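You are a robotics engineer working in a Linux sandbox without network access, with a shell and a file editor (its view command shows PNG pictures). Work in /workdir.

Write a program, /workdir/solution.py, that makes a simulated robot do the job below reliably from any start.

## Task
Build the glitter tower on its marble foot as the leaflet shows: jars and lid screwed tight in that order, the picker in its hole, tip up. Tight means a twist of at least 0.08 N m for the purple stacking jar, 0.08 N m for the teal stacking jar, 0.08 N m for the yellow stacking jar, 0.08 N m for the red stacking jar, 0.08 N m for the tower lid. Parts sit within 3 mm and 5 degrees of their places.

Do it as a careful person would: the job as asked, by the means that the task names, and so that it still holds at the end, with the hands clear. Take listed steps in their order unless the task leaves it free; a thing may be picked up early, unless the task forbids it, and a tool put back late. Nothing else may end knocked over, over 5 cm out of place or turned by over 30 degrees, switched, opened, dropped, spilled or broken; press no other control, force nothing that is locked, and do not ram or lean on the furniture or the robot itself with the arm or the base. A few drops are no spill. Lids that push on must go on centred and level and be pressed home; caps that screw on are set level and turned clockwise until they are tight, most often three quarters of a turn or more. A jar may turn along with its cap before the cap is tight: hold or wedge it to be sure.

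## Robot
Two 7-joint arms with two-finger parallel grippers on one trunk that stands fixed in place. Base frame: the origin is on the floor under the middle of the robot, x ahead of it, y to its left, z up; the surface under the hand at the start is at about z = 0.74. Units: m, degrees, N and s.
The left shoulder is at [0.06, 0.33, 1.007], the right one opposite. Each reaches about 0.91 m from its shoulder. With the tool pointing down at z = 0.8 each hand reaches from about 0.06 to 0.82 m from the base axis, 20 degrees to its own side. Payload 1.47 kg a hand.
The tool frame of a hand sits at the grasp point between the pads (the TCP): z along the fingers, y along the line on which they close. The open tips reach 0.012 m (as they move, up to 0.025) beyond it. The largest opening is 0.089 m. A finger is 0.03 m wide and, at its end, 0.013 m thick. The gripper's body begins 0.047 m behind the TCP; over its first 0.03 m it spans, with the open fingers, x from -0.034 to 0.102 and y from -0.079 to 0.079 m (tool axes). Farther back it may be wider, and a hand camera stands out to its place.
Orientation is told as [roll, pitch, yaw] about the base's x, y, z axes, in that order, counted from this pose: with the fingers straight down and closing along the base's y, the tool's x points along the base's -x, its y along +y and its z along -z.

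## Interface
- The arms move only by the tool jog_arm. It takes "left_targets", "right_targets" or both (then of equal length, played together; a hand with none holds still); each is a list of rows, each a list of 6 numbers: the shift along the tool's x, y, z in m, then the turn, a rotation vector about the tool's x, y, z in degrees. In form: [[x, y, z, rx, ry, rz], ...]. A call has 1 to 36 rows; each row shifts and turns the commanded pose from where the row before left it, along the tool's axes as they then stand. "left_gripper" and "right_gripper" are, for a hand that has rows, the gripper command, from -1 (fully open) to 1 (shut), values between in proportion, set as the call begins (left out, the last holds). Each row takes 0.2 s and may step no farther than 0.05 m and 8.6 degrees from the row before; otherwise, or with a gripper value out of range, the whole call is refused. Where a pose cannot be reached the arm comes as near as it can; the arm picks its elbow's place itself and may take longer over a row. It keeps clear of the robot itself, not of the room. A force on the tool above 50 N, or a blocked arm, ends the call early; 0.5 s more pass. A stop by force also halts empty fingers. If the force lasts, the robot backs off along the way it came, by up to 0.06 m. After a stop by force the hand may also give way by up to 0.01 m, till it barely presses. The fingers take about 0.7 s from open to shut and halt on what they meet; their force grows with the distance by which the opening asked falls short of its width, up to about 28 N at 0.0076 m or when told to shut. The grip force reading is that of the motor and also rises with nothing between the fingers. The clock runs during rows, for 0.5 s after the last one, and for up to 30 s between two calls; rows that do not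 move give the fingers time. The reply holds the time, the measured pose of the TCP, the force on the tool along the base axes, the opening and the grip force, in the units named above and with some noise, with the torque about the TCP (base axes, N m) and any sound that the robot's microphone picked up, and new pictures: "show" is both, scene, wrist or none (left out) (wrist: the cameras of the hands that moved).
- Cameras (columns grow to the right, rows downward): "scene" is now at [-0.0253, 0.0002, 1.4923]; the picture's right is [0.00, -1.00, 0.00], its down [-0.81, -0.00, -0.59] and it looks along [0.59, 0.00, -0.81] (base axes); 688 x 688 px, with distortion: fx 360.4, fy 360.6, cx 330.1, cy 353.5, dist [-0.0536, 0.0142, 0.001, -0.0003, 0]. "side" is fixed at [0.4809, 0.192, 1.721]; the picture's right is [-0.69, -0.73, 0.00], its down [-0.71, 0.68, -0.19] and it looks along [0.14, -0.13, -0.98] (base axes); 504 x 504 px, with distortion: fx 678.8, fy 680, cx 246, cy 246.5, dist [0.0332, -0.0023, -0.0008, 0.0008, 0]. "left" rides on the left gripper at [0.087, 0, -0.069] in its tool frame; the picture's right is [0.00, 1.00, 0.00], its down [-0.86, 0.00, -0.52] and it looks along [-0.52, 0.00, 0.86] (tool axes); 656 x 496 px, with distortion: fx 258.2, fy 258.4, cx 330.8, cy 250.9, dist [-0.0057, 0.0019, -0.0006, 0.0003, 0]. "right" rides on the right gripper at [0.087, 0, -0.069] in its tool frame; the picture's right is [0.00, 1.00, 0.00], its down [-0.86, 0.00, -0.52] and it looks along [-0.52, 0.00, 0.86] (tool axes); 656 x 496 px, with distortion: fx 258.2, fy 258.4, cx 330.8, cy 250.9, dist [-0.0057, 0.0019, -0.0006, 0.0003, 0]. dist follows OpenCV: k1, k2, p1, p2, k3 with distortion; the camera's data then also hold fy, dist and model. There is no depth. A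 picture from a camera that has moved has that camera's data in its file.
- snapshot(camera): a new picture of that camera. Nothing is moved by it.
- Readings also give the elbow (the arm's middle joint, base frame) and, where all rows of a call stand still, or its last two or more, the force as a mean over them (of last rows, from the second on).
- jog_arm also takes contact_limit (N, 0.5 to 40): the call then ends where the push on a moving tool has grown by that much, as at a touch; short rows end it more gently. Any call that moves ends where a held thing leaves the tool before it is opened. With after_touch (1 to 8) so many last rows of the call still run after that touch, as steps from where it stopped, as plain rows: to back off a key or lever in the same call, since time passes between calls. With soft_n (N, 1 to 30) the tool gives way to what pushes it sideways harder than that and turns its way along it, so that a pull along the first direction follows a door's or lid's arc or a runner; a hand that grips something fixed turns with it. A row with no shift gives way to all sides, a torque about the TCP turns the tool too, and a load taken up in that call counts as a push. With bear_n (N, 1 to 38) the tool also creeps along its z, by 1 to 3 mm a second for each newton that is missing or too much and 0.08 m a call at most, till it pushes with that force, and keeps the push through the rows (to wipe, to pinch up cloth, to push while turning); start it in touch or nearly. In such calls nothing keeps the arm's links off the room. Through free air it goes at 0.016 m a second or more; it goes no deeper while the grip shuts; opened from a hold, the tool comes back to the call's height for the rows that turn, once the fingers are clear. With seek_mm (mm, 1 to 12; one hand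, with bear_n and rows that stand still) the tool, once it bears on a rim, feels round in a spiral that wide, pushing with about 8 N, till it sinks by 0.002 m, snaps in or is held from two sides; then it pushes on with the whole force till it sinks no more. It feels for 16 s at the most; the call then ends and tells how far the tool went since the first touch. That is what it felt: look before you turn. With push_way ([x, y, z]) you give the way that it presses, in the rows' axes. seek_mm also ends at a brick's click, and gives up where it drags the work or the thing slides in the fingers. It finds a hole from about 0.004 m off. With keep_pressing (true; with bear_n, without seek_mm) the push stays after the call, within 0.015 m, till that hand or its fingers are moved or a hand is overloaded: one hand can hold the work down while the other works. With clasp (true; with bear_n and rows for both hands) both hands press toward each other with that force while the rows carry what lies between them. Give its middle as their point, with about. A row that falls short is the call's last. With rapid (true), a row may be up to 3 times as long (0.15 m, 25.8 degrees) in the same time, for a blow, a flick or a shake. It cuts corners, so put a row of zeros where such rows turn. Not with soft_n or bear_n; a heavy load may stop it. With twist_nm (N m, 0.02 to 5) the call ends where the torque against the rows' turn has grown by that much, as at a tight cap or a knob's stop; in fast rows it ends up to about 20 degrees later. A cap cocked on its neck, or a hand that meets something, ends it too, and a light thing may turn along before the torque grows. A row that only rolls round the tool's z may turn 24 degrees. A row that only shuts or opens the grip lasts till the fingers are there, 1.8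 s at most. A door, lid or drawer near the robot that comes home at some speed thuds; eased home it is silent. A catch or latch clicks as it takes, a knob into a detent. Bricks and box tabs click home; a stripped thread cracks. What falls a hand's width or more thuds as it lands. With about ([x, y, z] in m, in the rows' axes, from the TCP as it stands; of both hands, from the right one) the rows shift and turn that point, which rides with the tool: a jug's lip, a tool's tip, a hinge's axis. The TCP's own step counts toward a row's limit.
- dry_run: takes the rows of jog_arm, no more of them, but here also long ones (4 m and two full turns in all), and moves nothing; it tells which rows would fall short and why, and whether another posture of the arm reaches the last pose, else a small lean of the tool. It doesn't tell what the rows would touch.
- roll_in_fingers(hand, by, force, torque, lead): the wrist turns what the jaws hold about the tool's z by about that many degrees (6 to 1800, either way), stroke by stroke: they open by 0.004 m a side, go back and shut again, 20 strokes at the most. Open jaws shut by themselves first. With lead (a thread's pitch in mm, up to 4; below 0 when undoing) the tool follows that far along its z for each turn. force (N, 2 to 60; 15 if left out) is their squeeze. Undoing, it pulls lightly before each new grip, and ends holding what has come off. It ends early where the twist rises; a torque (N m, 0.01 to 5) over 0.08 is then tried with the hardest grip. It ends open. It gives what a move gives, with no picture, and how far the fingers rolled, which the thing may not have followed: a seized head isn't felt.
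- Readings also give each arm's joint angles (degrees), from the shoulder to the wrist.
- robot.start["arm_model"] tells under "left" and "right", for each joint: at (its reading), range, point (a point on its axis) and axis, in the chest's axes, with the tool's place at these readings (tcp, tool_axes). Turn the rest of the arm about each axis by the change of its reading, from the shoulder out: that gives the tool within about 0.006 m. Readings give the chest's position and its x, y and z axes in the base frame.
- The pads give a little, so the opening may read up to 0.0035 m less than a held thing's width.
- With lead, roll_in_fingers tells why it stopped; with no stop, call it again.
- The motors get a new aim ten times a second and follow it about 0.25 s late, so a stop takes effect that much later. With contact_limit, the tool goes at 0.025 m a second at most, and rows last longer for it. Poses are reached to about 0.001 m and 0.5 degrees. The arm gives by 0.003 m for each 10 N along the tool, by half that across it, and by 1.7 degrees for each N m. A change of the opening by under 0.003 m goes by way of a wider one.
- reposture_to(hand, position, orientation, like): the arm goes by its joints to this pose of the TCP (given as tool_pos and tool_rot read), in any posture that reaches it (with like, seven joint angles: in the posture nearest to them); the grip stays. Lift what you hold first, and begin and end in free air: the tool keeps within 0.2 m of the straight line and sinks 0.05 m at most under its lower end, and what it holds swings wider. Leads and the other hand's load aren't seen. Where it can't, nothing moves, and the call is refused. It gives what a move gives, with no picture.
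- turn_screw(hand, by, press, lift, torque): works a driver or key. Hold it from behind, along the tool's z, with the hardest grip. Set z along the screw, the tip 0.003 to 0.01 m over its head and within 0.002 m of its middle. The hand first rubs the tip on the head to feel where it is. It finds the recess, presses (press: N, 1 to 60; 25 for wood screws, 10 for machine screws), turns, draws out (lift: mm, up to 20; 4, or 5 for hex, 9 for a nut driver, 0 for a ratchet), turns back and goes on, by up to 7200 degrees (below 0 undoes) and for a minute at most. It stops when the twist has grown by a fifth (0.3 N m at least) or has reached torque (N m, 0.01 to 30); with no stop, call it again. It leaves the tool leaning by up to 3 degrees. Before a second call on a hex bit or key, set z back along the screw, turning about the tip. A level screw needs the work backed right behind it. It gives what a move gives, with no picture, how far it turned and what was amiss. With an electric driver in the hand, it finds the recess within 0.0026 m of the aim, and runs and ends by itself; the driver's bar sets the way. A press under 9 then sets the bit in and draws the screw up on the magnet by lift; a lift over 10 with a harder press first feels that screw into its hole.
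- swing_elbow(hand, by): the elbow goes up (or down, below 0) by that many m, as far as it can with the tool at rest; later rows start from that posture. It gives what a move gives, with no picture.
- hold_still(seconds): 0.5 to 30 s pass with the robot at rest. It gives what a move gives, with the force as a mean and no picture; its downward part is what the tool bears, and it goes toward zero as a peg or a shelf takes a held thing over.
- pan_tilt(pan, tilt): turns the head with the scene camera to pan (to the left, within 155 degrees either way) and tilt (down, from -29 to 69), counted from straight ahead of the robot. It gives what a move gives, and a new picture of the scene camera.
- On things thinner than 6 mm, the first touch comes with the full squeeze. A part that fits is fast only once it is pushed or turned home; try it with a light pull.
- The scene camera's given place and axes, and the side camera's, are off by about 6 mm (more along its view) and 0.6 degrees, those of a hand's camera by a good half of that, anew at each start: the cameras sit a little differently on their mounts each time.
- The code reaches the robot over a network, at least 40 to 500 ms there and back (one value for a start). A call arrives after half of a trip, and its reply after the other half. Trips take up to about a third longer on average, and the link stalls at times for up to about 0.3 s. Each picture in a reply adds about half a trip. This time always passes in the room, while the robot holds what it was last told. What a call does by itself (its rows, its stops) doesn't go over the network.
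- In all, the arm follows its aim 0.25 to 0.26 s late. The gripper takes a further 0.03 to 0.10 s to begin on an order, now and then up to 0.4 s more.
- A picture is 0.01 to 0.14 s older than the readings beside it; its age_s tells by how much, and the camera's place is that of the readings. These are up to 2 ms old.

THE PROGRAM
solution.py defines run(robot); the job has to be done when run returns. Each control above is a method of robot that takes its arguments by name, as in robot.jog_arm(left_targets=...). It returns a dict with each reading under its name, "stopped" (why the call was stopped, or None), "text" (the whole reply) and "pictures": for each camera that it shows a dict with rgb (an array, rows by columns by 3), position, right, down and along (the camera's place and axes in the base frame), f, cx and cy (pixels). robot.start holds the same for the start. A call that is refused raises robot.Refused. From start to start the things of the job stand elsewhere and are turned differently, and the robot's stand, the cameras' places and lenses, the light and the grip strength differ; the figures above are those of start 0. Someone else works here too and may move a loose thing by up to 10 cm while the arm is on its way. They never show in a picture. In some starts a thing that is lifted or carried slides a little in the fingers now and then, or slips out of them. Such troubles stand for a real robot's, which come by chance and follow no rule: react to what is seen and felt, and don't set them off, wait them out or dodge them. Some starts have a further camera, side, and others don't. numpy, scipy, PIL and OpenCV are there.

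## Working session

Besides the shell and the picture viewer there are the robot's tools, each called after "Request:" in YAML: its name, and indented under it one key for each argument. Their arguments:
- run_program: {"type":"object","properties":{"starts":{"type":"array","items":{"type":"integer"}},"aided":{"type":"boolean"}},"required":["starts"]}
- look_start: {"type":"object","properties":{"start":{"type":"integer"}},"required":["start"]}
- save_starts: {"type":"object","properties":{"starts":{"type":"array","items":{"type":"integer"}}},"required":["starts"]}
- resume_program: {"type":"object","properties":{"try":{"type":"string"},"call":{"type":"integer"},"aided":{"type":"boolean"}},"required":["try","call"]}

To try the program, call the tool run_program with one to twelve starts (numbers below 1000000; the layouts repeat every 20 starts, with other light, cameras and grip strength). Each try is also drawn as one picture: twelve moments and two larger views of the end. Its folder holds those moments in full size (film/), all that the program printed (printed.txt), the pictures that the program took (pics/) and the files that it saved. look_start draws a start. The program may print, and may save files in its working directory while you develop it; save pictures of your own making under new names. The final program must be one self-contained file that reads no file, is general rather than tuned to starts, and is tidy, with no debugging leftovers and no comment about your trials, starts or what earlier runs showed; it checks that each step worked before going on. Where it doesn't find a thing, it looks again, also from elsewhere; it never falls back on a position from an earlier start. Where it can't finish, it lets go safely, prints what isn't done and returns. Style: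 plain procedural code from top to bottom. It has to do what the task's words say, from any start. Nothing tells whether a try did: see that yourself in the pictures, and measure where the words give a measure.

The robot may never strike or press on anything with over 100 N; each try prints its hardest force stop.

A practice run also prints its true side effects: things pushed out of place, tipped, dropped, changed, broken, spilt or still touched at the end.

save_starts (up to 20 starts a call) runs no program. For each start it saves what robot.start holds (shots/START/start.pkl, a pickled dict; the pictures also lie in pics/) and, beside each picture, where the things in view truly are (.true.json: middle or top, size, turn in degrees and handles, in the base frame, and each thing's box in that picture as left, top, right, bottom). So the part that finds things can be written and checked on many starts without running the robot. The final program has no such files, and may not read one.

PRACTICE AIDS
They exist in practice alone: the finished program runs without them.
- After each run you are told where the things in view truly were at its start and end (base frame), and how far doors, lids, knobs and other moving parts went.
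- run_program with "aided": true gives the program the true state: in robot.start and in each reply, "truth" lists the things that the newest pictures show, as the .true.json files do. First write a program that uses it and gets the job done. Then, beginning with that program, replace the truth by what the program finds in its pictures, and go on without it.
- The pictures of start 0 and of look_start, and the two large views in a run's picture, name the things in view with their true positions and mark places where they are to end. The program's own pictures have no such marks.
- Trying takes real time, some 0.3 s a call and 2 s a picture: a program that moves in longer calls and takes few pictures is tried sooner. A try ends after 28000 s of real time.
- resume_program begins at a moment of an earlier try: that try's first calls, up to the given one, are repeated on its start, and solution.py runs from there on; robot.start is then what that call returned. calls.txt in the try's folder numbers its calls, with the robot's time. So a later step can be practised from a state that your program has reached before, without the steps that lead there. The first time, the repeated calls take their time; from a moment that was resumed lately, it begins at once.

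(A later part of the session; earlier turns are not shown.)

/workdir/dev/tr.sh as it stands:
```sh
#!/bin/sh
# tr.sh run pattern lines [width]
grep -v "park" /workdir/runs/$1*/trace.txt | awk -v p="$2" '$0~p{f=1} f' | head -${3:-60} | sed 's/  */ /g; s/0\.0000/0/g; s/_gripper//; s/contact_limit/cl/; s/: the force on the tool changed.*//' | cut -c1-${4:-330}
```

```bash
cd /workdir; for r in 1 3 6; do dev/tr.sh 019_start$r "> set_on black" 22 150 | sed 's/ T\[[^]]*\]//; s/ q\[[^]]*\]//'; echo; done; dev/tr.sh 019_start2 "> set_on black" 400 200 | grep -E "bear_n': (20|6|3)|offset_in|> set_on|'cl': [346].*stopped|find_hole|find_axis.*False" | sed 's/the torque.*/TORQUE/; s/ q\[[^]]*\]//;s/twist_nm.: 0.11//'
```

```text
 112.1 #67 > set_on black [0.0004 -0 0.0347]
 112.1 #68 jog_ l n3 [0.6282,0.1076,0.8507] r[0.0,-0.1,153.5] F[0.0,0.6,-0.2] w0.0396 g28.1 
 113.5 #69 jog_ l n6 [0.6529,0.2836,0.8503] r[0.1,-0.1,175.7] F[-0.2,-0.1,-0.2] w0.0396 g26.9 
 115.3 #70 jog_ l n1 [0.6527,0.2839,0.8469] r[0.1,-0.1,175.6] F[-0.1,-0.3,0.1] w0.0396 g27.8 
 116.1 #71 snap {'camera': 'left'}
 116.1 #71 TRUE black stacking jar [0.652, 0.284, 0.828] 0 -108.0
 116.1 #71 = fit_round {..} black [0.6530 0.2838 0.8122] 0.8122 0.5500 -> None
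 116.1 #71 = fit_round {..} black [0.6530 0.2838 0.8092] 0.8092 0.5500 -> None
 116.1 #71 = fit_round {..} black [0.6530 0.2838 0.8062] 0.8062 0.5500 -> None
 116.1 #71 = fit_round {..} black [0.6530 0.2838 0.8032] 0.8032 0.5500 -> None
 116.1 #71 = fit_round {..} black [0.6530 0.2838 0.8002] 0.8002 0.5500 -> None
 116.1 #71 = offset_in_hand {..} black [0.0004 -0 0.0347] -> None
 116.1 #71 < set_on None
 116.1 #71 > put_down left black [0.0004 -0 0.0347]
 116.1 #71 = free_spot left [0.6527 0.2839 0.8469 0.1000 -0.1000 176] -> [0.4950 0.0950]
 116.1 #72 jog_ l n9 [0.4954,0.0949,0.8496] r[0.0,0.1,176.8] F[-0.4,-0.7,-0.1] w0.0396 g27.7 
 118.9 #73 jog_ l n3 [0.4959,0.0951,0.7889] r[0.1,0.1,176.8] F[0.3,0.1,-1.0] w0.0396 g27.8 
 120.2 #74 jog_ l n16 [0.4955,0.0949,0.775] r[0.1,0.1,176.8] F[0.6,-0.7,0.4] w0.0396 g27.2 {'cl': 3} !! 
 123.6 #75 jog_ l n3 [0.4955,0.0949,0.775] r[0.1,0.1,176.8] F[-0.6,-0.3,-0.1] w0.0585 g0.0 {'left': -0.3
 125.0 #76 jog_ l n3 [0.4948,0.0952,0.8494] r[0.1,0.1,176.8] F[-0.8,-0.6,-0.7] w0.0579 g0.1 
 126.2 #76 < put_down None
 126.2 #76 > search foot


 186.8 #91 > set_on black [0.0005 0 0.0353]
 186.8 #92 jog_ l n3 [0.4897,-0.1932,0.8498] r[0.1,0.0,123.9] F[-0.8,0.6,-1.1] w0.0398 g28.0 
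 189.0 #93 jog_ l n10 [0.6382,0.0551,0.8495] r[0.2,0.2,154.4] F[-0.6,0.3,0.7] w0.0398 g26.9 
 191.9 #94 snap {'camera': 'left'}
 191.9 #94 TRUE black stacking jar [0.64, 0.054, 0.83] 0 168.0
 191.9 #94 = fit_round {..} black [0.6387 0.0547 0.8142] 0.8142 0.5500 -> None
 191.9 #94 = fit_round {..} black [0.6387 0.0547 0.8112] 0.8112 0.5500 -> None
 191.9 #94 = fit_round {..} black [0.6387 0.0547 0.8082] 0.8082 0.5500 -> None
 191.9 #94 = fit_round {..} black [0.6387 0.0547 0.8052] 0.8052 0.5500 -> None
 191.9 #94 = fit_round {..} black [0.6387 0.0547 0.8022] 0.8022 0.5500 -> None
 191.9 #94 = offset_in_hand {..} black [0.0005 0 0.0353] -> None
 191.9 #94 < set_on None
 191.9 #94 > put_down left black [0.0005 0 0.0353]
 191.9 #94 = free_spot left [0.6382 0.0551 0.8495 0.2000 0.2000 154] -> [0.5600 0.1850]
 191.9 #95 jog_ l n6 [0.559,0.1853,0.8501] r[-0.2,0.0,159.0] F[0.0,0.4,0.5] w0.0398 g27.3 
 195.0 #96 jog_ l n2 [0.5601,0.1835,0.7897] r[-0.2,0.1,158.9] F[0.8,0.0,0.0] w0.0398 g27.5 
 196.3 #97 jog_ l n16 [0.5598,0.184,0.7752] r[-0.2,0.1,159.0] F[-0.1,-0.4,-0.3] w0.0398 g28.0 {'cl': 3} !! 
 200.1 #98 jog_ l n3 [0.5598,0.184,0.7753] r[-0.2,0.1,159.0] F[0.3,-0.1,1.0] w0.0586 g0.1 {'left': -0.3}
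 201.8 #99 jog_ l n3 [0.5583,0.1861,0.8515] r[-0.2,0.1,159.0] F[-0.6,0.3,0.5] w0.0586 g0.0 
 203.3 #99 < put_down None
 203.3 #99 > search foot
 203.3 #100 jog_ l n6 [0.5606,0.1842,0.851] r[-0.1,-0.2,43.8] F[-0.2,0.4,0.0] w0.0586 g0.0 

 100.0 #52 > set_on black [0.0006 -0 0.0351]
 104.0 #55 = offset_in_hand {..} black [0.0006 -0 0.0351] -> [-0.0001 0.0001 0.0351]
 106.5 #58 jog_ l n16 [0.6043,-0.0089,0.7948] r[0.0,-0.1,148.1] F[-0.8,0.5,0.7] T[0.04,0.04,-0.01] w0.0394 g27.4 {'cl': 6} !! stopped in row 10 (left hand)
 111.7 #61 jog_ l n16 [0.6054,-0.0098,0.7963] r[0.0,-0.1,148.1] F[-1.1,1.7,0.2] T[-0.02,0.02,-0.03] w0.0394 g28.1 {'cl': 6} !! stopped in row 8 (left hand)
 116.0 #64 jog_ l n16 [0.603,-0.0082,0.7881] r[0.0,0.0,148.1] F[0.3,-0.7,-0.2] T[0.0,0.03,0.01] w0.0394 g28.7 {'cl': 6} !! stopped in row 16 (left hand)
 137.4 #77 > set_on purple [0.0005 -0 0.0287]
 142.8 #81 = offset_in_hand {..} purple [0.0005 -0 0.0287] -> [0.0001 -0.0005 0.0287]
 144.8 #83 jog_ l n11 [0.6031,-0.0079,0.8123] r[0.1,0.1,-81.6] F[0.1,-0.2,0.8] T[-0.02,0.05,0.01] w0.0399 g27.2 {'cl': 3} !! stopped in row 9 (left hand)
 147.3 #84 jog_ l n21 [0.6045,-0.0083,0.8098] r[-0.1,-0.2,8.4] F[-0.9,2.3,4.8] T[0.06,0.07,0.0] w0.0399 g27.8 {'bear_n': 6, '}
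 161.5 #90 jog_ l n21 [0.6031,-0.0089,0.8063] r[-0.1,-0.1,13.2] F[-0.8,-0.3,0.9] T[0.03,-0.02,-0.01] w0.0399 g28.3 {'bear_n': 20, '} !! stopped in row 21 (lef
 166.6 #91 jog_ l n13 [0.6033,-0.0088,0.8062] r[0.1,-0.4,12.7] F[-1.0,0.9,2.0] T[0.07,-0.02,-0.02] w0.0399 g28.2 {'bear_n': 20, '} !! stopped in row 4 (left h
 186.2 #105 > set_on teal [0.0002 0 0.0291]
 193.2 #110 = offset_in_hand {..} teal [0.0002 0 0.0291] -> [-0.0007 -0.0006 0.0291]
 195.2 #112 jog_ l n11 [0.6038,-0.0085,0.8393] r[0.2,0.0,-81.9] F[0.0,0.9,0.7] T[0.02,0.03,-0.01] w0.0397 g27.9 {'cl': 3} !! stopped in row 6 (left hand)
 197.3 #113 jog_ l n21 [0.6036,-0.0093,0.8368] r[0.2,-0.2,8.3] F[-2.9,2.5,5.9] T[0.08,0.12,0.02] w0.0397 g27.5 {'bear_n': 6, '}
 211.4 #119 jog_ l n21 [0.6047,-0.0092,0.8352] r[0.3,0.0,13.8] F[-0.7,2.0,3.3] T[0.07,0.06,-0.01] w0.0395 g28.1 {'bear_n': 20, '} !! stopped in row 21 (left ha
 216.5 #120 jog_ l n13 [0.605,-0.0091,0.8352] r[0.3,0.1,12.4] F[-0.8,0.7,0.4] T[0.04,0.03,-0.01] w0.0395 g27.3 {'bear_n': 20, '} !! stopped in row 4 (left hand
 236.2 #134 > set_on yellow [-0.0002 0 0.0290]
 242.5 #138 = offset_in_hand {..} yellow [-0.0002 0 0.0290] -> [0.0007 -0.0006 0.0290]
 244.5 #140 jog_ l n11 [0.6046,-0.0089,0.8653] r[-0.1,0.2,-81.9] F[-0.2,-0.1,0.0] T[0.06,0.02,-0.03] w0.0391 g28.4 {'cl': 3} !! stopped in row 7 (left hand)
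 246.7 #141 jog_ l n21 [0.6042,-0.0096,0.863] r[0.3,0.1,8.1] F[-3.5,1.2,5.1] T[0.16,0.2,0.02] w0.0391 g28.0 {'bear_n': 6, '}
 261.1 #147 jog_ l n21 [0.6041,-0.0094,0.8612] r[0.2,0.2,14.1] F[-0.1,0.3,0.6] T[0.03,0.0,0.05] w0.0393 g27.3 {'bear_n': 20, '} !! stopped in row 21 (left hand
 266.2 #148 jog_ l n13 [0.6048,-0.0099,0.8613] r[0.4,0.3,13.0] F[-1.0,-0.2,1.5] T[0.02,0.01,0.0] w0.0393 g28.0 {'bear_n': 20, '} !! stopped in row 4 (left hand
 286.1 #162 > set_on red [-0.0010 -0 0.0293]
 292.6 #166 = offset_in_hand {..} red [-0.0010 -0 0.0293] -> [-0.0014 -0.0007 0.0293]
 294.6 #168 jog_ l n11 [0.6038,-0.0079,0.8917] r[-0.1,0.2,-82.1] F[0.1,-0.8,1.1] T[-0.02,0.05,-0.01] w0.0399 g27.7 {'cl': 3} !! stopped in row 9 (left hand)
 297.1 #169 jog_ l n21 [0.6039,-0.0095,0.8894] r[-0.1,-0.1,8.0] F[-2.1,-0.3,5.9] T[0.0,0.14,0.03] w0.0399 g27.6 {'bear_n': 6, '}
 311.3 #175 jog_ l n21 [0.6054,-0.0103,0.8864] r[-0.2,-0.1,12.5] F[-1.4,-0.2,2.0] T[0.01,0.11,0.02] w0.04 g27.7 {'bear_n': 20, '} !! stopped in row 21 (left ha
 316.4 #176 jog_ l n13 [0.6079,-0.0106,0.8865] r[-0.1,-0.8,10.1] F[-1.5,1.5,2.2] T[0.0,0.06,0.0] w0.04 g27.6 {'bear_n': 20, '} !! stopped in row 5 (left hand):
 336.8 #190 > set_on lid [0.0010 0 0.0267]
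 343.5 #194 = offset_in_hand {..} lid [0.0010 0 0.0267] -> [0.0009 -0.0006 0.0267]
 346.6 #197 jog_ l n11 [0.6046,-0.0083,0.9155] r[0.1,0.2,-81.7] F[0.0,-0.2,-0.3] T[0.02,0.03,-0.02] w0.04 g27.6 {'cl': 3} !! stopped in row 9 (left hand)
 349.0 #198 jog_ l n21 [0.6051,-0.0088,0.9129] r[0.1,-0.2,8.4] F[-1.2,1.3,5.5] T[0.05,0.05,0.02] w0.04 g28.1 {'bear_n': 6, '}
 363.5 #204 jog_ l n21 [0.6056,-0.0099,0.9077] r[-0.6,-0.4,23.0] F[0.3,0.0,1.0] T[-0.03,0.12,-0.01] w0.0401 g28.4 {'bear_n': 20, '} !! stopped in row 21 (left 
 368.5 #205 jog_ l n13 [0.6077,-0.0106,0.9079] r[-0.3,-1.2,19.3] F[0.5,0.2,1.8] T[0.05,0.01,-0.01] w0.0401 g27.4 {'bear_n': 20, '} !! stopped in row 5 (left ha
 423.5 #233 = find_hole {..} -> [0.5416 -0.0177]
 425.3 #235 jog_ l n31 [0.5422,-0.0179,0.8284] r[-0.2,-0.1,8.7] F[0.0,0.5,-0.3] T[0.02,0.02,0.02] w0.0089 g27.3 {'cl': 4} !! stopped in row 25 (left hand)
```

```bash
cd /workdir && wc -l dev/main.py && sed -n 1,420p dev/main.py
```

```text
1004 dev/main.py
"""Build the glitter tower: black jar into the foot's socket, four jars and the lid screwed on, picker tip up in its hole.

Poses are [x, y, z, roll, pitch, yaw] in the base frame (m, degrees). A part's place is [x, y, angle in radians].
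"""
import cv2
import numpy as np
from scipy.optimize import least_squares
from scipy.spatial.transform import Rotation

# ---------------------------------------------------------------- the things of the job
TABLE = 0.74
AREA = (0.2, 1.1, -0.5, 0.6)
STACK = ["black", "purple", "teal", "yellow", "red", "lid"]
RADIUS, GLITTER_RADIUS, JAR_HEIGHT, LID_HEIGHT, NECK = 0.020, 0.014, 0.032, 0.014, 0.0058
FOOT_HALF, FOOT_TOP, SOCKET_FLOOR = np.array([0.06, 0.04]), TABLE + 0.022, TABLE + 0.013
SOCKET_X, HOLE_X, HOLE_RADIUS = -0.020, 0.042, 0.005
SHAFT, PICKER_LENGTH, PICKER_RADIUS, REST_HEIGHT = 0.088, 0.115, 0.0045, 0.014
TIGHT = 0.11  # N m, with a margin over the 0.08 that is asked
# hue and its tolerance (degrees), least and greatest saturation
HUES = {"purple": (58, 24, 0.35, 9), "teal": (182, 24, 0.3, 9), "yellow": (-81, 14, 0.5, 9),
        "red": (3, 14, 0.6, 9), "lid": (19, 20, 0.2, 0.7), "picker": (-54, 16, 0.55, 9)}

# ---------------------------------------------------------------- the robot
SHOULDER = {"left": np.array([0.06, 0.33, 1.007]), "right": np.array([0.06, -0.33, 1.007])}
SIDE = {"left": 1, "right": -1}
FULL_OPENING, JAR_OPENING, PICKER_OPENING = 0.089, 0.058, 0.03
PARK = {"left": [0.25, 0.45, 1.08, 0, 0, 200], "right": [0.22, -0.45, 1.08, 0, 0, -200]}
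STILL = [[0.0] * 6]
PROBES = np.array([[0, 0], [1, 0], [-1, 0], [0, 1], [0, -1], [2, 0], [-2, 0]])

robot = None
state = {}       # the newest readings
parts = {}       # name -> place, of the foot and of all that still lies loose
built = []       # what stands on the foot, from the bottom up
aims = {}        # hand -> its commanded pose, and how unsure that is
mounts = {}      # camera -> correction of its given place and axes
table_rgb = {}   # camera -> the table's colour as that camera shows it
maps = {}        # "table": where bare table has been seen; "room": distance to anything unknown


class Stuck(Exception):
    """A step failed in every way that was tried."""


# ---------------------------------------------------------------- small geometry
def unit(angle):
    return np.stack([np.cos(angle), np.sin(angle)], -1)


def lift(xy, z):
    xy = np.asarray(xy, float)
    return np.concatenate([xy, np.broadcast_to(z, xy.shape[:-1])[..., None]], -1)


def wrap(degrees):
    return (degrees + 180) % 360 - 180


def ramp(value, zero, one):
    return np.clip((value - zero) / (one - zero), 0, 1)


def gap(a, b):
    return float(np.hypot(a[0] - b[0], a[1] - b[1]))


def grid(area, step):
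    return np.stack(np.meshgrid(np.arange(area[0], area[1], step), np.arange(area[2], area[3], step), indexing="ij"), -1)


def turned(points, angle):
    return points @ np.array([[np.cos(angle), np.sin(angle)], [-np.sin(angle), np.cos(angle)]])


def box_distance(points, half):
    beyond = np.abs(points) - half
    return np.linalg.norm(np.maximum(beyond, 0), axis=-1) + np.minimum(beyond.max(-1), 0)


def on_foot(x):
    return parts["foot"][:2] + x * unit(parts["foot"][2])


def seat(level):
    return SOCKET_FLOOR + level * (JAR_HEIGHT - NECK)


def height(name):
    return LID_HEIGHT if name == "lid" else JAR_HEIGHT


def face_radius(name):
    return RADIUS - 0.001 if name == "lid" else GLITTER_RADIUS


def tower_top(count):
    return seat(count - 1) + height(STACK[count - 1]) if count else FOOT_TOP


CIRCLE = unit(np.arange(48) * np.pi / 24)


# ---------------------------------------------------------------- pictures
def camera_frame(view):
    fix = mounts.get(view["camera"], np.zeros(6))
    return view["place"] + view["axes"] @ fix[:3], view["axes"] @ Rotation.from_rotvec(fix[3:]).as_matrix()


def sample(view, image, points, outside=0.0):
    """The image's values where the view shows a two-dimensional array of points."""
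    place, axes = camera_frame(view)
    local = (points - place) @ axes
    depth = np.maximum(local[..., 2], 1e-3)
    x, y = local[..., 0] / depth, local[..., 1] / depth
    r2 = x * x + y * y
    k1, k2, p1, p2, k3 = view["dist"]
    gain = 1 + r2 * (k1 + r2 * (k2 + r2 * k3))
    u = view["f"] * (x * gain + 2 * p1 * x * y + p2 * (r2 + 2 * x * x)) + view["cx"] - 0.5
    v = view["fy"] * (y * gain + 2 * p2 * x * y + p1 * (r2 + 2 * y * y)) + view["cy"] - 0.5
    u, v = (np.where(r2 < 3, w, -9).astype(np.float32) for w in (u, v))
    return cv2.remap(image, u, v, cv2.INTER_LINEAR, borderValue=(outside,) * 3)


def make_view(camera, picture):
    """A picture with its camera data and its colours, counted from the table's green so that light and cast drop out."""
    rgb = np.asarray(picture["rgb"], np.float32)
    if camera != "scene":
        rgb = rgb[:int(0.85 * len(rgb))]  # the gripper's body fills the rest
    view = {"camera": camera, "place": np.array(picture["position"], float),
            "axes": np.array([picture["right"], picture["down"], picture["along"]], float).T,
            "f": picture["f"], "fy": picture.get("fy", picture["f"]), "cx": picture["cx"], "cy": picture["cy"],
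            "dist": picture.get("dist", [0] * 5)}
    smooth = cv2.GaussianBlur(rgb, (0, 0), 0.8) + 4
    if camera not in table_rgb:
        seen = sample(view, smooth, lift(grid((0.42, 0.75, -0.12, 0.25), 0.004), TABLE)).reshape(-1, 3)
        seen = seen[seen.min(1) > 30]
        tint = np.log(seen[:, [0, 2]] / seen[:, [1]])
        votes = cv2.GaussianBlur(np.histogram2d(*tint.T, 60, [[-0.6, 0.6]] * 2)[0], (0, 0), 1)
        peak = np.array(np.unravel_index(votes.argmax(), votes.shape)) * 0.02 - 0.59
        table_rgb[camera] = np.median(seen[np.linalg.norm(tint - peak, axis=1) < 0.06], axis=0)
    log = np.log(smooth / table_rgb[camera])
    red, blue, light = log[..., 0] - log[..., 1], log[..., 2] - log[..., 1], log.mean(2)
    view["colour"] = np.dstack([red, blue, light])
    view["hue"], view["saturation"] = np.degrees(np.arctan2(blue - 0.15, red - 0.12)), np.hypot(red - 0.12, blue - 0.15)
    view["green"] = ramp(red, 0.11, 0.05) * ramp(np.hypot(red, 0.6 * blue), 0.16, 0.10) * ramp(light, -1.2, -0.9)
    view["white"] = ((rgb + 4) / table_rgb[camera] * np.float32([0.887, 1, 0.861])).min(2)
    return view


def look(camera):
    return make_view(camera, robot.snapshot(camera=camera)["pictures"][camera])


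def colour_mask(view, name):
    light, saturation = view["colour"][..., 2], view["saturation"]
    if name == "black":
        return ramp(light, -0.45, -0.75) * ramp(saturation, 0.35, 0.2)
    if name == "foot":
        return ramp(light, -1.0, -0.7) * ramp(saturation, 0.25, 0.15) * (1 - view["green"])
    hue, tolerance, low, high = HUES[name]
    return (ramp(np.abs(wrap(view["hue"] - hue)), 1.2 * tolerance, 0.8 * tolerance)
            * ramp(saturation, 0.8 * low, 1.2 * low) * ramp(saturation, 1.1 * high, 0.9 * high))


def unlike(view, points, weights):
    """How far each pixel's colour is from the colour at these points."""
    own = np.median(sample(view, view["colour"], points).reshape(-1, 3), axis=0)
    return np.tanh(np.linalg.norm((view["colour"] - own) * np.float32(weights), axis=2))


def fit_outline(view, field, points, normals, top, bottom, place, window):
    """Shift, turn and grow an upright prism's outline onto the edges where the field rises outward.

    Gives the place, the growth and the share of the outline that lies on an edge.
    """
    place, growth = np.array(place, float), 0.0
    eye = camera_frame(view)[0]
    pixel = np.linalg.norm(eye - lift(place[:2], top)) / view["f"]
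    for span in np.maximum([window, window / 2, 0, 0], 2.5 * pixel):
        arm, out = turned(points, place[2]), turned(normals, place[2])
        at = place[:2] + arm + growth * out
        z = np.where(((eye[:2] - at) * out).sum(1) > 0, bottom, top)
        steps = np.arange(-span - pixel, span + pixel, pixel / 4)
        profile = sample(view, field, lift(at[:, None] + steps[:, None] * out[:, None], z[:, None]), np.nan)
        slope = np.nan_to_num(cv2.Sobel(cv2.GaussianBlur(profile, (0, 1), 2.0), cv2.CV_32F, 1, 0, ksize=1))
        best = slope[:, 2:-2].argmax(1) + 2
        before, peak, after = (slope[np.arange(len(at)), best + k] for k in (-1, 0, 1))
        found = steps[best] + np.clip(0.5 * (before - after) / np.minimum(before - 2 * peak + after, -1e-9), -1, 1) * pixel / 4
        sharp = (peak > max(0.3 * np.percentile(peak, 70), 0.004)) & (best > 2) & (best < len(steps) - 3)
        design = np.column_stack([out, arm[:, 0] * out[:, 1] - arm[:, 1] * out[:, 0], np.ones(len(at))])
        change = np.zeros(4)
        for scale in np.geomspace(span, 0.5 * pixel, 6):
            weight = sharp / (1 + ((found - design @ change) / scale) ** 2) ** 2
            change = np.linalg.solve(design.T @ (design * weight[:, None]) + np.diag([1e-3, 1e-3, 1e-6, 1]),
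                                     design.T @ (weight * found) - [0, 0, 0, growth])
        place, growth = place + change[:3], growth + change[3]
    return place, growth, np.mean(sharp & (np.abs(found - design @ change) < max(0.7 * pixel, 0.0005)))


def fit_round(view, name, xy, base, share=0.7):
    """The place and apparent growth of an upright jar (by its glitter) or lid near xy, standing at this height, or None."""
    top = base + height(name) - 0.0005
    radius = face_radius(name)
    face = CIRCLE * radius * np.array([0.3, 0.7])[:, None, None]
    field = unlike(view, lift(xy[:2] + face, top), (2.5, 2.5, 0)) if name == "lid" else view["white"]
    bottom = base + 0.0005 if name == "lid" else top
    place, growth, good = fit_outline(view, field, CIRCLE * radius, CIRCLE, top, bottom, [*xy[:2], 0], 0.004)
    coloured = sample(view, colour_mask(view, name), lift(place[:2] + face, top)).mean()
    return (place, growth) if min(good, coloured) >= share and abs(growth) < 0.0016 else None


def band_kernel(distance, inner, outer):
    kernel = ((distance >= inner) & (distance <= outer)).astype(np.float32)
    return kernel / kernel.sum()


def find_round(view, name, base=TABLE):
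    cells = grid(AREA, 0.002)
    mask = sample(view, colour_mask(view, name), lift(cells, base + height(name)))
    distance = np.linalg.norm(grid((-0.026, 0.027) * 2, 0.002), axis=-1) - face_radius(name)
    score = cv2.filter2D(mask, -1, band_kernel(distance, -1, -0.002) - 0.8 * band_kernel(distance, 0.001, 0.004))
    peaks = np.argwhere((score == cv2.dilate(score, np.ones((9, 9)))) & (score > 0.4))
    for peak in sorted(map(tuple, peaks), key=lambda p: -score[p])[:5]:
        fit = fit_round(view, name, cells[peak], base)
        # The leaflet's drawings have no table around them.
        if fit and (base > TABLE or sample(view, view["green"], lift(fit[0][:2] + CIRCLE[None] * 0.03, TABLE)).mean() > 0.45):
            return fit[0]
    return None


def fit_foot(view, place, window=0.004):
    """The foot's place near a guess, from its outline against the table, or None."""
    along = np.linspace(-0.9, 0.9, 24)[:, None]
    sides = [(FOOT_HALF * (normal + along * normal[::-1]), np.tile(normal, (len(along), 1)))
             for normal in np.array([[1., 0], [-1, 0], [0, 1], [0, -1]])]
    points, normals = (np.vstack(each) for each in zip(*sides))
    field = unlike(view, lift(place[:2] + turned(grid((0.008, 0.055, -0.034, 0.035), 0.004), place[2]), FOOT_TOP), (5, 1.5, 0))
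    place, growth, good = fit_outline(view, field, points, normals, FOOT_TOP, TABLE, place, window)
    if good < 0.4 or abs(growth) > 0.003:
        return None
    # The sides that face the camera fade into their shadows; the others end sharply.
    far = ((turned(camera_frame(view)[0][:2] - place[:2], -place[2]) - points) * normals).sum(1) < -0.005
    return fit_outline(view, field, points[far], normals[far], FOOT_TOP, FOOT_TOP, place, 0.003)[0]


def find_foot(view):
    cells = grid(AREA, 0.004)
    marble, green = (sample(view, image, lift(cells, FOOT_TOP)) for image in (colour_mask(view, "foot"), view["green"]))
    guesses = []
    for angle in np.radians(np.arange(0, 180, 9)):
        distance = box_distance(turned(grid((-0.092, 0.093) * 2, 0.004), -angle), FOOT_HALF)
        score = cv2.filter2D(marble, -1, band_kernel(distance, -0.018, -0.002)) * cv2.filter2D(green, -1, band_kernel(distance, 0.002, 0.018))
        guesses.append((score.max(), *cells[np.unravel_index(score.argmax(), score.shape)], angle))
    score, *guess = max(guesses)
    place = fit_foot(view, np.array(guess), 0.009) if score > 0.25 else None
    if place is None:
        return None
    # The dark hole tells the two ends apart; the socket's edge lies where it would be at the other end.
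    darkness = []
    for end in (1, -1):
        rings = place[:2] + end * HOLE_X * unit(place[2]) + CIRCLE * np.array([0.002, 0.009])[:, None, None]
        hole, around = sample(view, view["colour"], lift(rings, FOOT_TOP))[..., 2]
        darkness.append(np.percentile(around, 25) - np.median(hole))
    if max(darkness) > 0.25 and np.ptp(darkness) > 0.2:
        return place + [0, 0, np.pi * np.argmax(darkness)]
    agreement = np.cos(place[2] - parts["foot"][2]) if "foot" in parts else 0
    return place + [0, 0, np.pi * (agreement < 0)] if abs(agreement) > 0.8 else None


def find_hole(view):
    """The small hole, which lies at a known distance from the tower's axis, or None."""
    axis, light = on_foot(SOCKET_X), np.ascontiguousarray(view["colour"][..., 2])
    guesses = axis + (HOLE_X - SOCKET_X) * unit(parts["foot"][2] + np.radians(np.arange(-60, 61, 1.5)))
    inside, around = (sample(view, light, lift(guesses[:, None] + radius * CIRCLE, FOOT_TOP)) for radius in (0.002, 0.009))
    darkness = np.percentile(around, 25, axis=1) - inside.mean(1)
    place, growth, good = fit_outline(view, np.exp(light), HOLE_RADIUS * CIRCLE, CIRCLE, FOOT_TOP, FOOT_TOP, [*guesses[darkness.argmax()], 0], 0.003)
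    fits = darkness.max() > 0.3 and good > 0.6 and abs(growth) < 0.0015 and abs(gap(place, axis) - (HOLE_X - SOCKET_X)) < 0.003
    return place[:2] if fits else None


def picker_at(view, z):
    """A picker that lies level at this height: its butt's place, the direction to its tip and its shaft's length; or None."""
    cells = grid(AREA, 0.001)
    _, labels, stats, _ = cv2.connectedComponentsWithStats((sample(view, colour_mask(view, "picker"), lift(cells, z)) > 0.5).astype(np.uint8))
    for label in np.flatnonzero((stats[:, cv2.CC_STAT_AREA] > 340) & (stats[:, cv2.CC_STAT_AREA] < 1350)):
        points = cells[labels == label]
        middle = points.mean(0)
        _, spread, (along, across) = np.linalg.svd(points - middle, full_matrices=False)
        reach = (points - middle) @ along
        length = np.ptp(reach) + 0.001
        if not (0.075 < length < 0.1 and spread[0] > 6 * spread[1]):
            continue
        middle = middle + along * (reach.max() + reach.min()) / 2
        ends = middle + np.outer([1, -1], length / 2 + np.linspace(0.005, 0.016, 8))[..., None] * along
        beyond = sample(view, view["green"], lift(ends, z), np.nan).mean(1)
        beside = sample(view, view["green"], lift(middle + CIRCLE[None] * 0.05, z)).mean()
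        if abs(beyond[0] - beyond[1]) > 0.35 and beside > 0.5:
            along = along * np.sign(beyond[1] - beyond[0])
            return np.array([*(middle - along * SHAFT / 2), np.arctan2(along[1], along[0]), z]), length
    return None


def find_picker(view):
    """The picker's place with its height, on its rest or on the table, whichever gives the shaft its true length; or None."""
    fits = [fit for fit in (picker_at(view, TABLE + PICKER_RADIUS + rest) for rest in (REST_HEIGHT, 0)) if fit]
    return min(fits, key=lambda fit: abs(fit[1] - SHAFT))[0] if fits else None


def find(view, name):
    return find_foot(view) if name == "foot" else find_picker(view) if name == "picker" else find_round(view, name)


def calibrate(views):
    """Correct each camera's mount so that all its sightings of the jars agree with those of the others."""
    cameras = sorted({view["camera"] for view in views})
    marks, newest, sightings = [], {}, []
    for view in views:
        eye, axes = camera_frame(view)
        for name in STACK[:-1]:
            place = find_round(view, name)
            if place is None:
                continue
            if name not in newest or gap(place, marks[newest[name]]) > 0.04:
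                newest[name] = len(marks)
                marks.append(place[:2])
            ray = (lift(place[:2], TABLE + JAR_HEIGHT - 0.0005) - eye) @ axes
            sightings.append((cameras.index(view["camera"]), newest[name], view["place"], view["axes"], ray[:2] / ray[2]))
    if len(sightings) < 8:
        raise Stuck("too few jars were seen to check the cameras")
    camera, mark, places, axes, rays = (np.array(column) for column in zip(*sightings))

    def misses(x):
        fixes, points = x[:6 * len(cameras)].reshape(-1, 6), x[6 * len(cameras):].reshape(-1, 2)
        local = np.einsum("ni,nij->nj", lift(points[mark], TABLE + JAR_HEIGHT - 0.0005) - places, axes) - fixes[camera, :3]
        local = Rotation.from_rotvec(fixes[camera, 3:]).apply(local, inverse=True)
        return np.r_[((local[:, :2] / local[:, 2:] - rays) / 0.0007).ravel(), (fixes / np.repeat([0.006, 0.012], 3)).ravel()]

    solution = least_squares(misses, np.r_[np.zeros(6 * len(cameras)), np.ravel(marks)], loss="soft_l1", x_scale=0.001).x
    mounts.update(zip(cameras, solution[:6 * len(cameras)].reshape(-1, 6)))


# ---------------------------------------------------------------- free room
MAP_STEP = 0.005
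MAP = grid(AREA, MAP_STEP)


def part_distance(name, place, xy):
    """Distance on the table's plane from points to a part (the picker with its rest)."""
    local = turned(xy - place[:2], -place[2])
    if name == "foot":
        return box_distance(local, FOOT_HALF)
    if name == "picker":
        return box_distance(local - [0.057, 0], [0.058, 0.016])
    return np.linalg.norm(local, axis=-1) - RADIUS


def update_maps(view):
    """Note the bare table in a view. What stands on it or behind it, and is no part of the job, is an obstacle."""
    table = maps.setdefault("table", np.zeros(MAP.shape[:2], np.uint8))
    table |= cv2.morphologyEx((sample(view, view["green"], lift(MAP, TABLE)) > 0.6).astype(np.uint8), cv2.MORPH_OPEN, np.ones((5, 5)))
    known = table.copy()
    for name, place in parts.items():
        known |= part_distance(name, place, MAP) < 0.025
    _, labels, stats, _ = cv2.connectedComponentsWithStats(known)
    outline = cv2.findNonZero((labels == 1 + stats[1:, cv2.CC_STAT_AREA].argmax()).astype(np.uint8))
    behind_robot = np.int32([[[0, -40]], [[MAP.shape[1], -40]]])
    top, top_and_front = (cv2.fillConvexPoly(np.zeros_like(known), cv2.convexHull(points), 1)
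                          for points in (outline, np.vstack([outline, behind_robot])))
    free = cv2.morphologyEx(known | (top_and_front - top), cv2.MORPH_CLOSE, np.ones((5, 5)))
    maps["room"] = MAP_STEP * (cv2.distanceTransform(free, cv2.DIST_L2, 5) - cv2.distanceTransform(1 - free, cv2.DIST_L2, 5))


def observe(view):
    """Update all loose parts that a view shows, and give their names."""
    found = {name: find(view, name) for name in ["picker"] + STACK[len(built):] + ([] if built else ["foot"])}
    found = {name: place for name, place in found.items() if place is not None}
    parts.update(found)
    update_maps(view)
    return set(found)


def gripper_points(opening):
    """Points on the fingers, their links, the body, the camera and the wrist, in the tool's frame."""
    half = opening / 2
    boxes = [(0.015, -0.015, half + 0.013, half, 0.024, 0), (0.015, -0.015, half + 0.022, half, 0, -0.02),
             (0.02, -0.02, half + 0.035, half, -0.02, -0.07), (0.036, -0.036, 0.05, 0, -0.047, -0.15),
             (0.105, 0.036, 0.03, 0, -0.047, -0.1), (0.045, -0.045, 0.045, 0, -0.15, -0.25)]
    points = np.vstack([np.stack(np.meshgrid(*(np.linspace(a, b, 2 + int((a - b) / 0.015)) for a, b in zip(box[::2], box[1::2]))), -1).reshape(-1, 3)
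                        for box in boxes])
    return np.vstack([points, points * [1, -1, 1]])


def clearance(pose, shape, ignore=None, levels=None):
    """The least distance from the gripper at a pose to the parts, a tower of so many levels and all else on the table."""
    points = pose[:3] + shape @ tool_axes(pose).T
    xy, z = points[:, :2], points[:, 2]
    cell = np.clip(np.round((xy - MAP[0, 0]) / MAP_STEP).astype(int), 0, np.array(MAP.shape[:2]) - 1)
    least = np.min(maps["room"][cell[:, 0], cell[:, 1]] + 0.4 * np.maximum(z - TABLE - 0.03, 0))  # the leaflet leans back
    solids = [(part_distance(name, place, xy), FOOT_TOP if name in ("foot", "picker") else TABLE + height(name))
              for name, place in parts.items() if name != ignore]
    if ignore != "tower":
        solids.append((np.linalg.norm(xy - on_foot(SOCKET_X), axis=1) - RADIUS, tower_top(len(built) if levels is None else levels)))
    for beside, top in solids:
        least = min(least, np.min(np.where((beside > 0) & (z > top), np.hypot(beside, z - top), np.maximum(beside, z - top))))
    return least


# ---------------------------------------------------------------- moving
def tool_axes(pose):
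    return Rotation.from_euler("xyz", pose[3:], degrees=True).as_matrix() * [-1, 1, -1]


def tool(hand):
    return np.array([*state[hand + "_tool_pos"], *state[hand + "_tool_rot"]], float)


def at_height(pose, z):
    return np.array([pose[0], pose[1], z, *pose[3:]])
```

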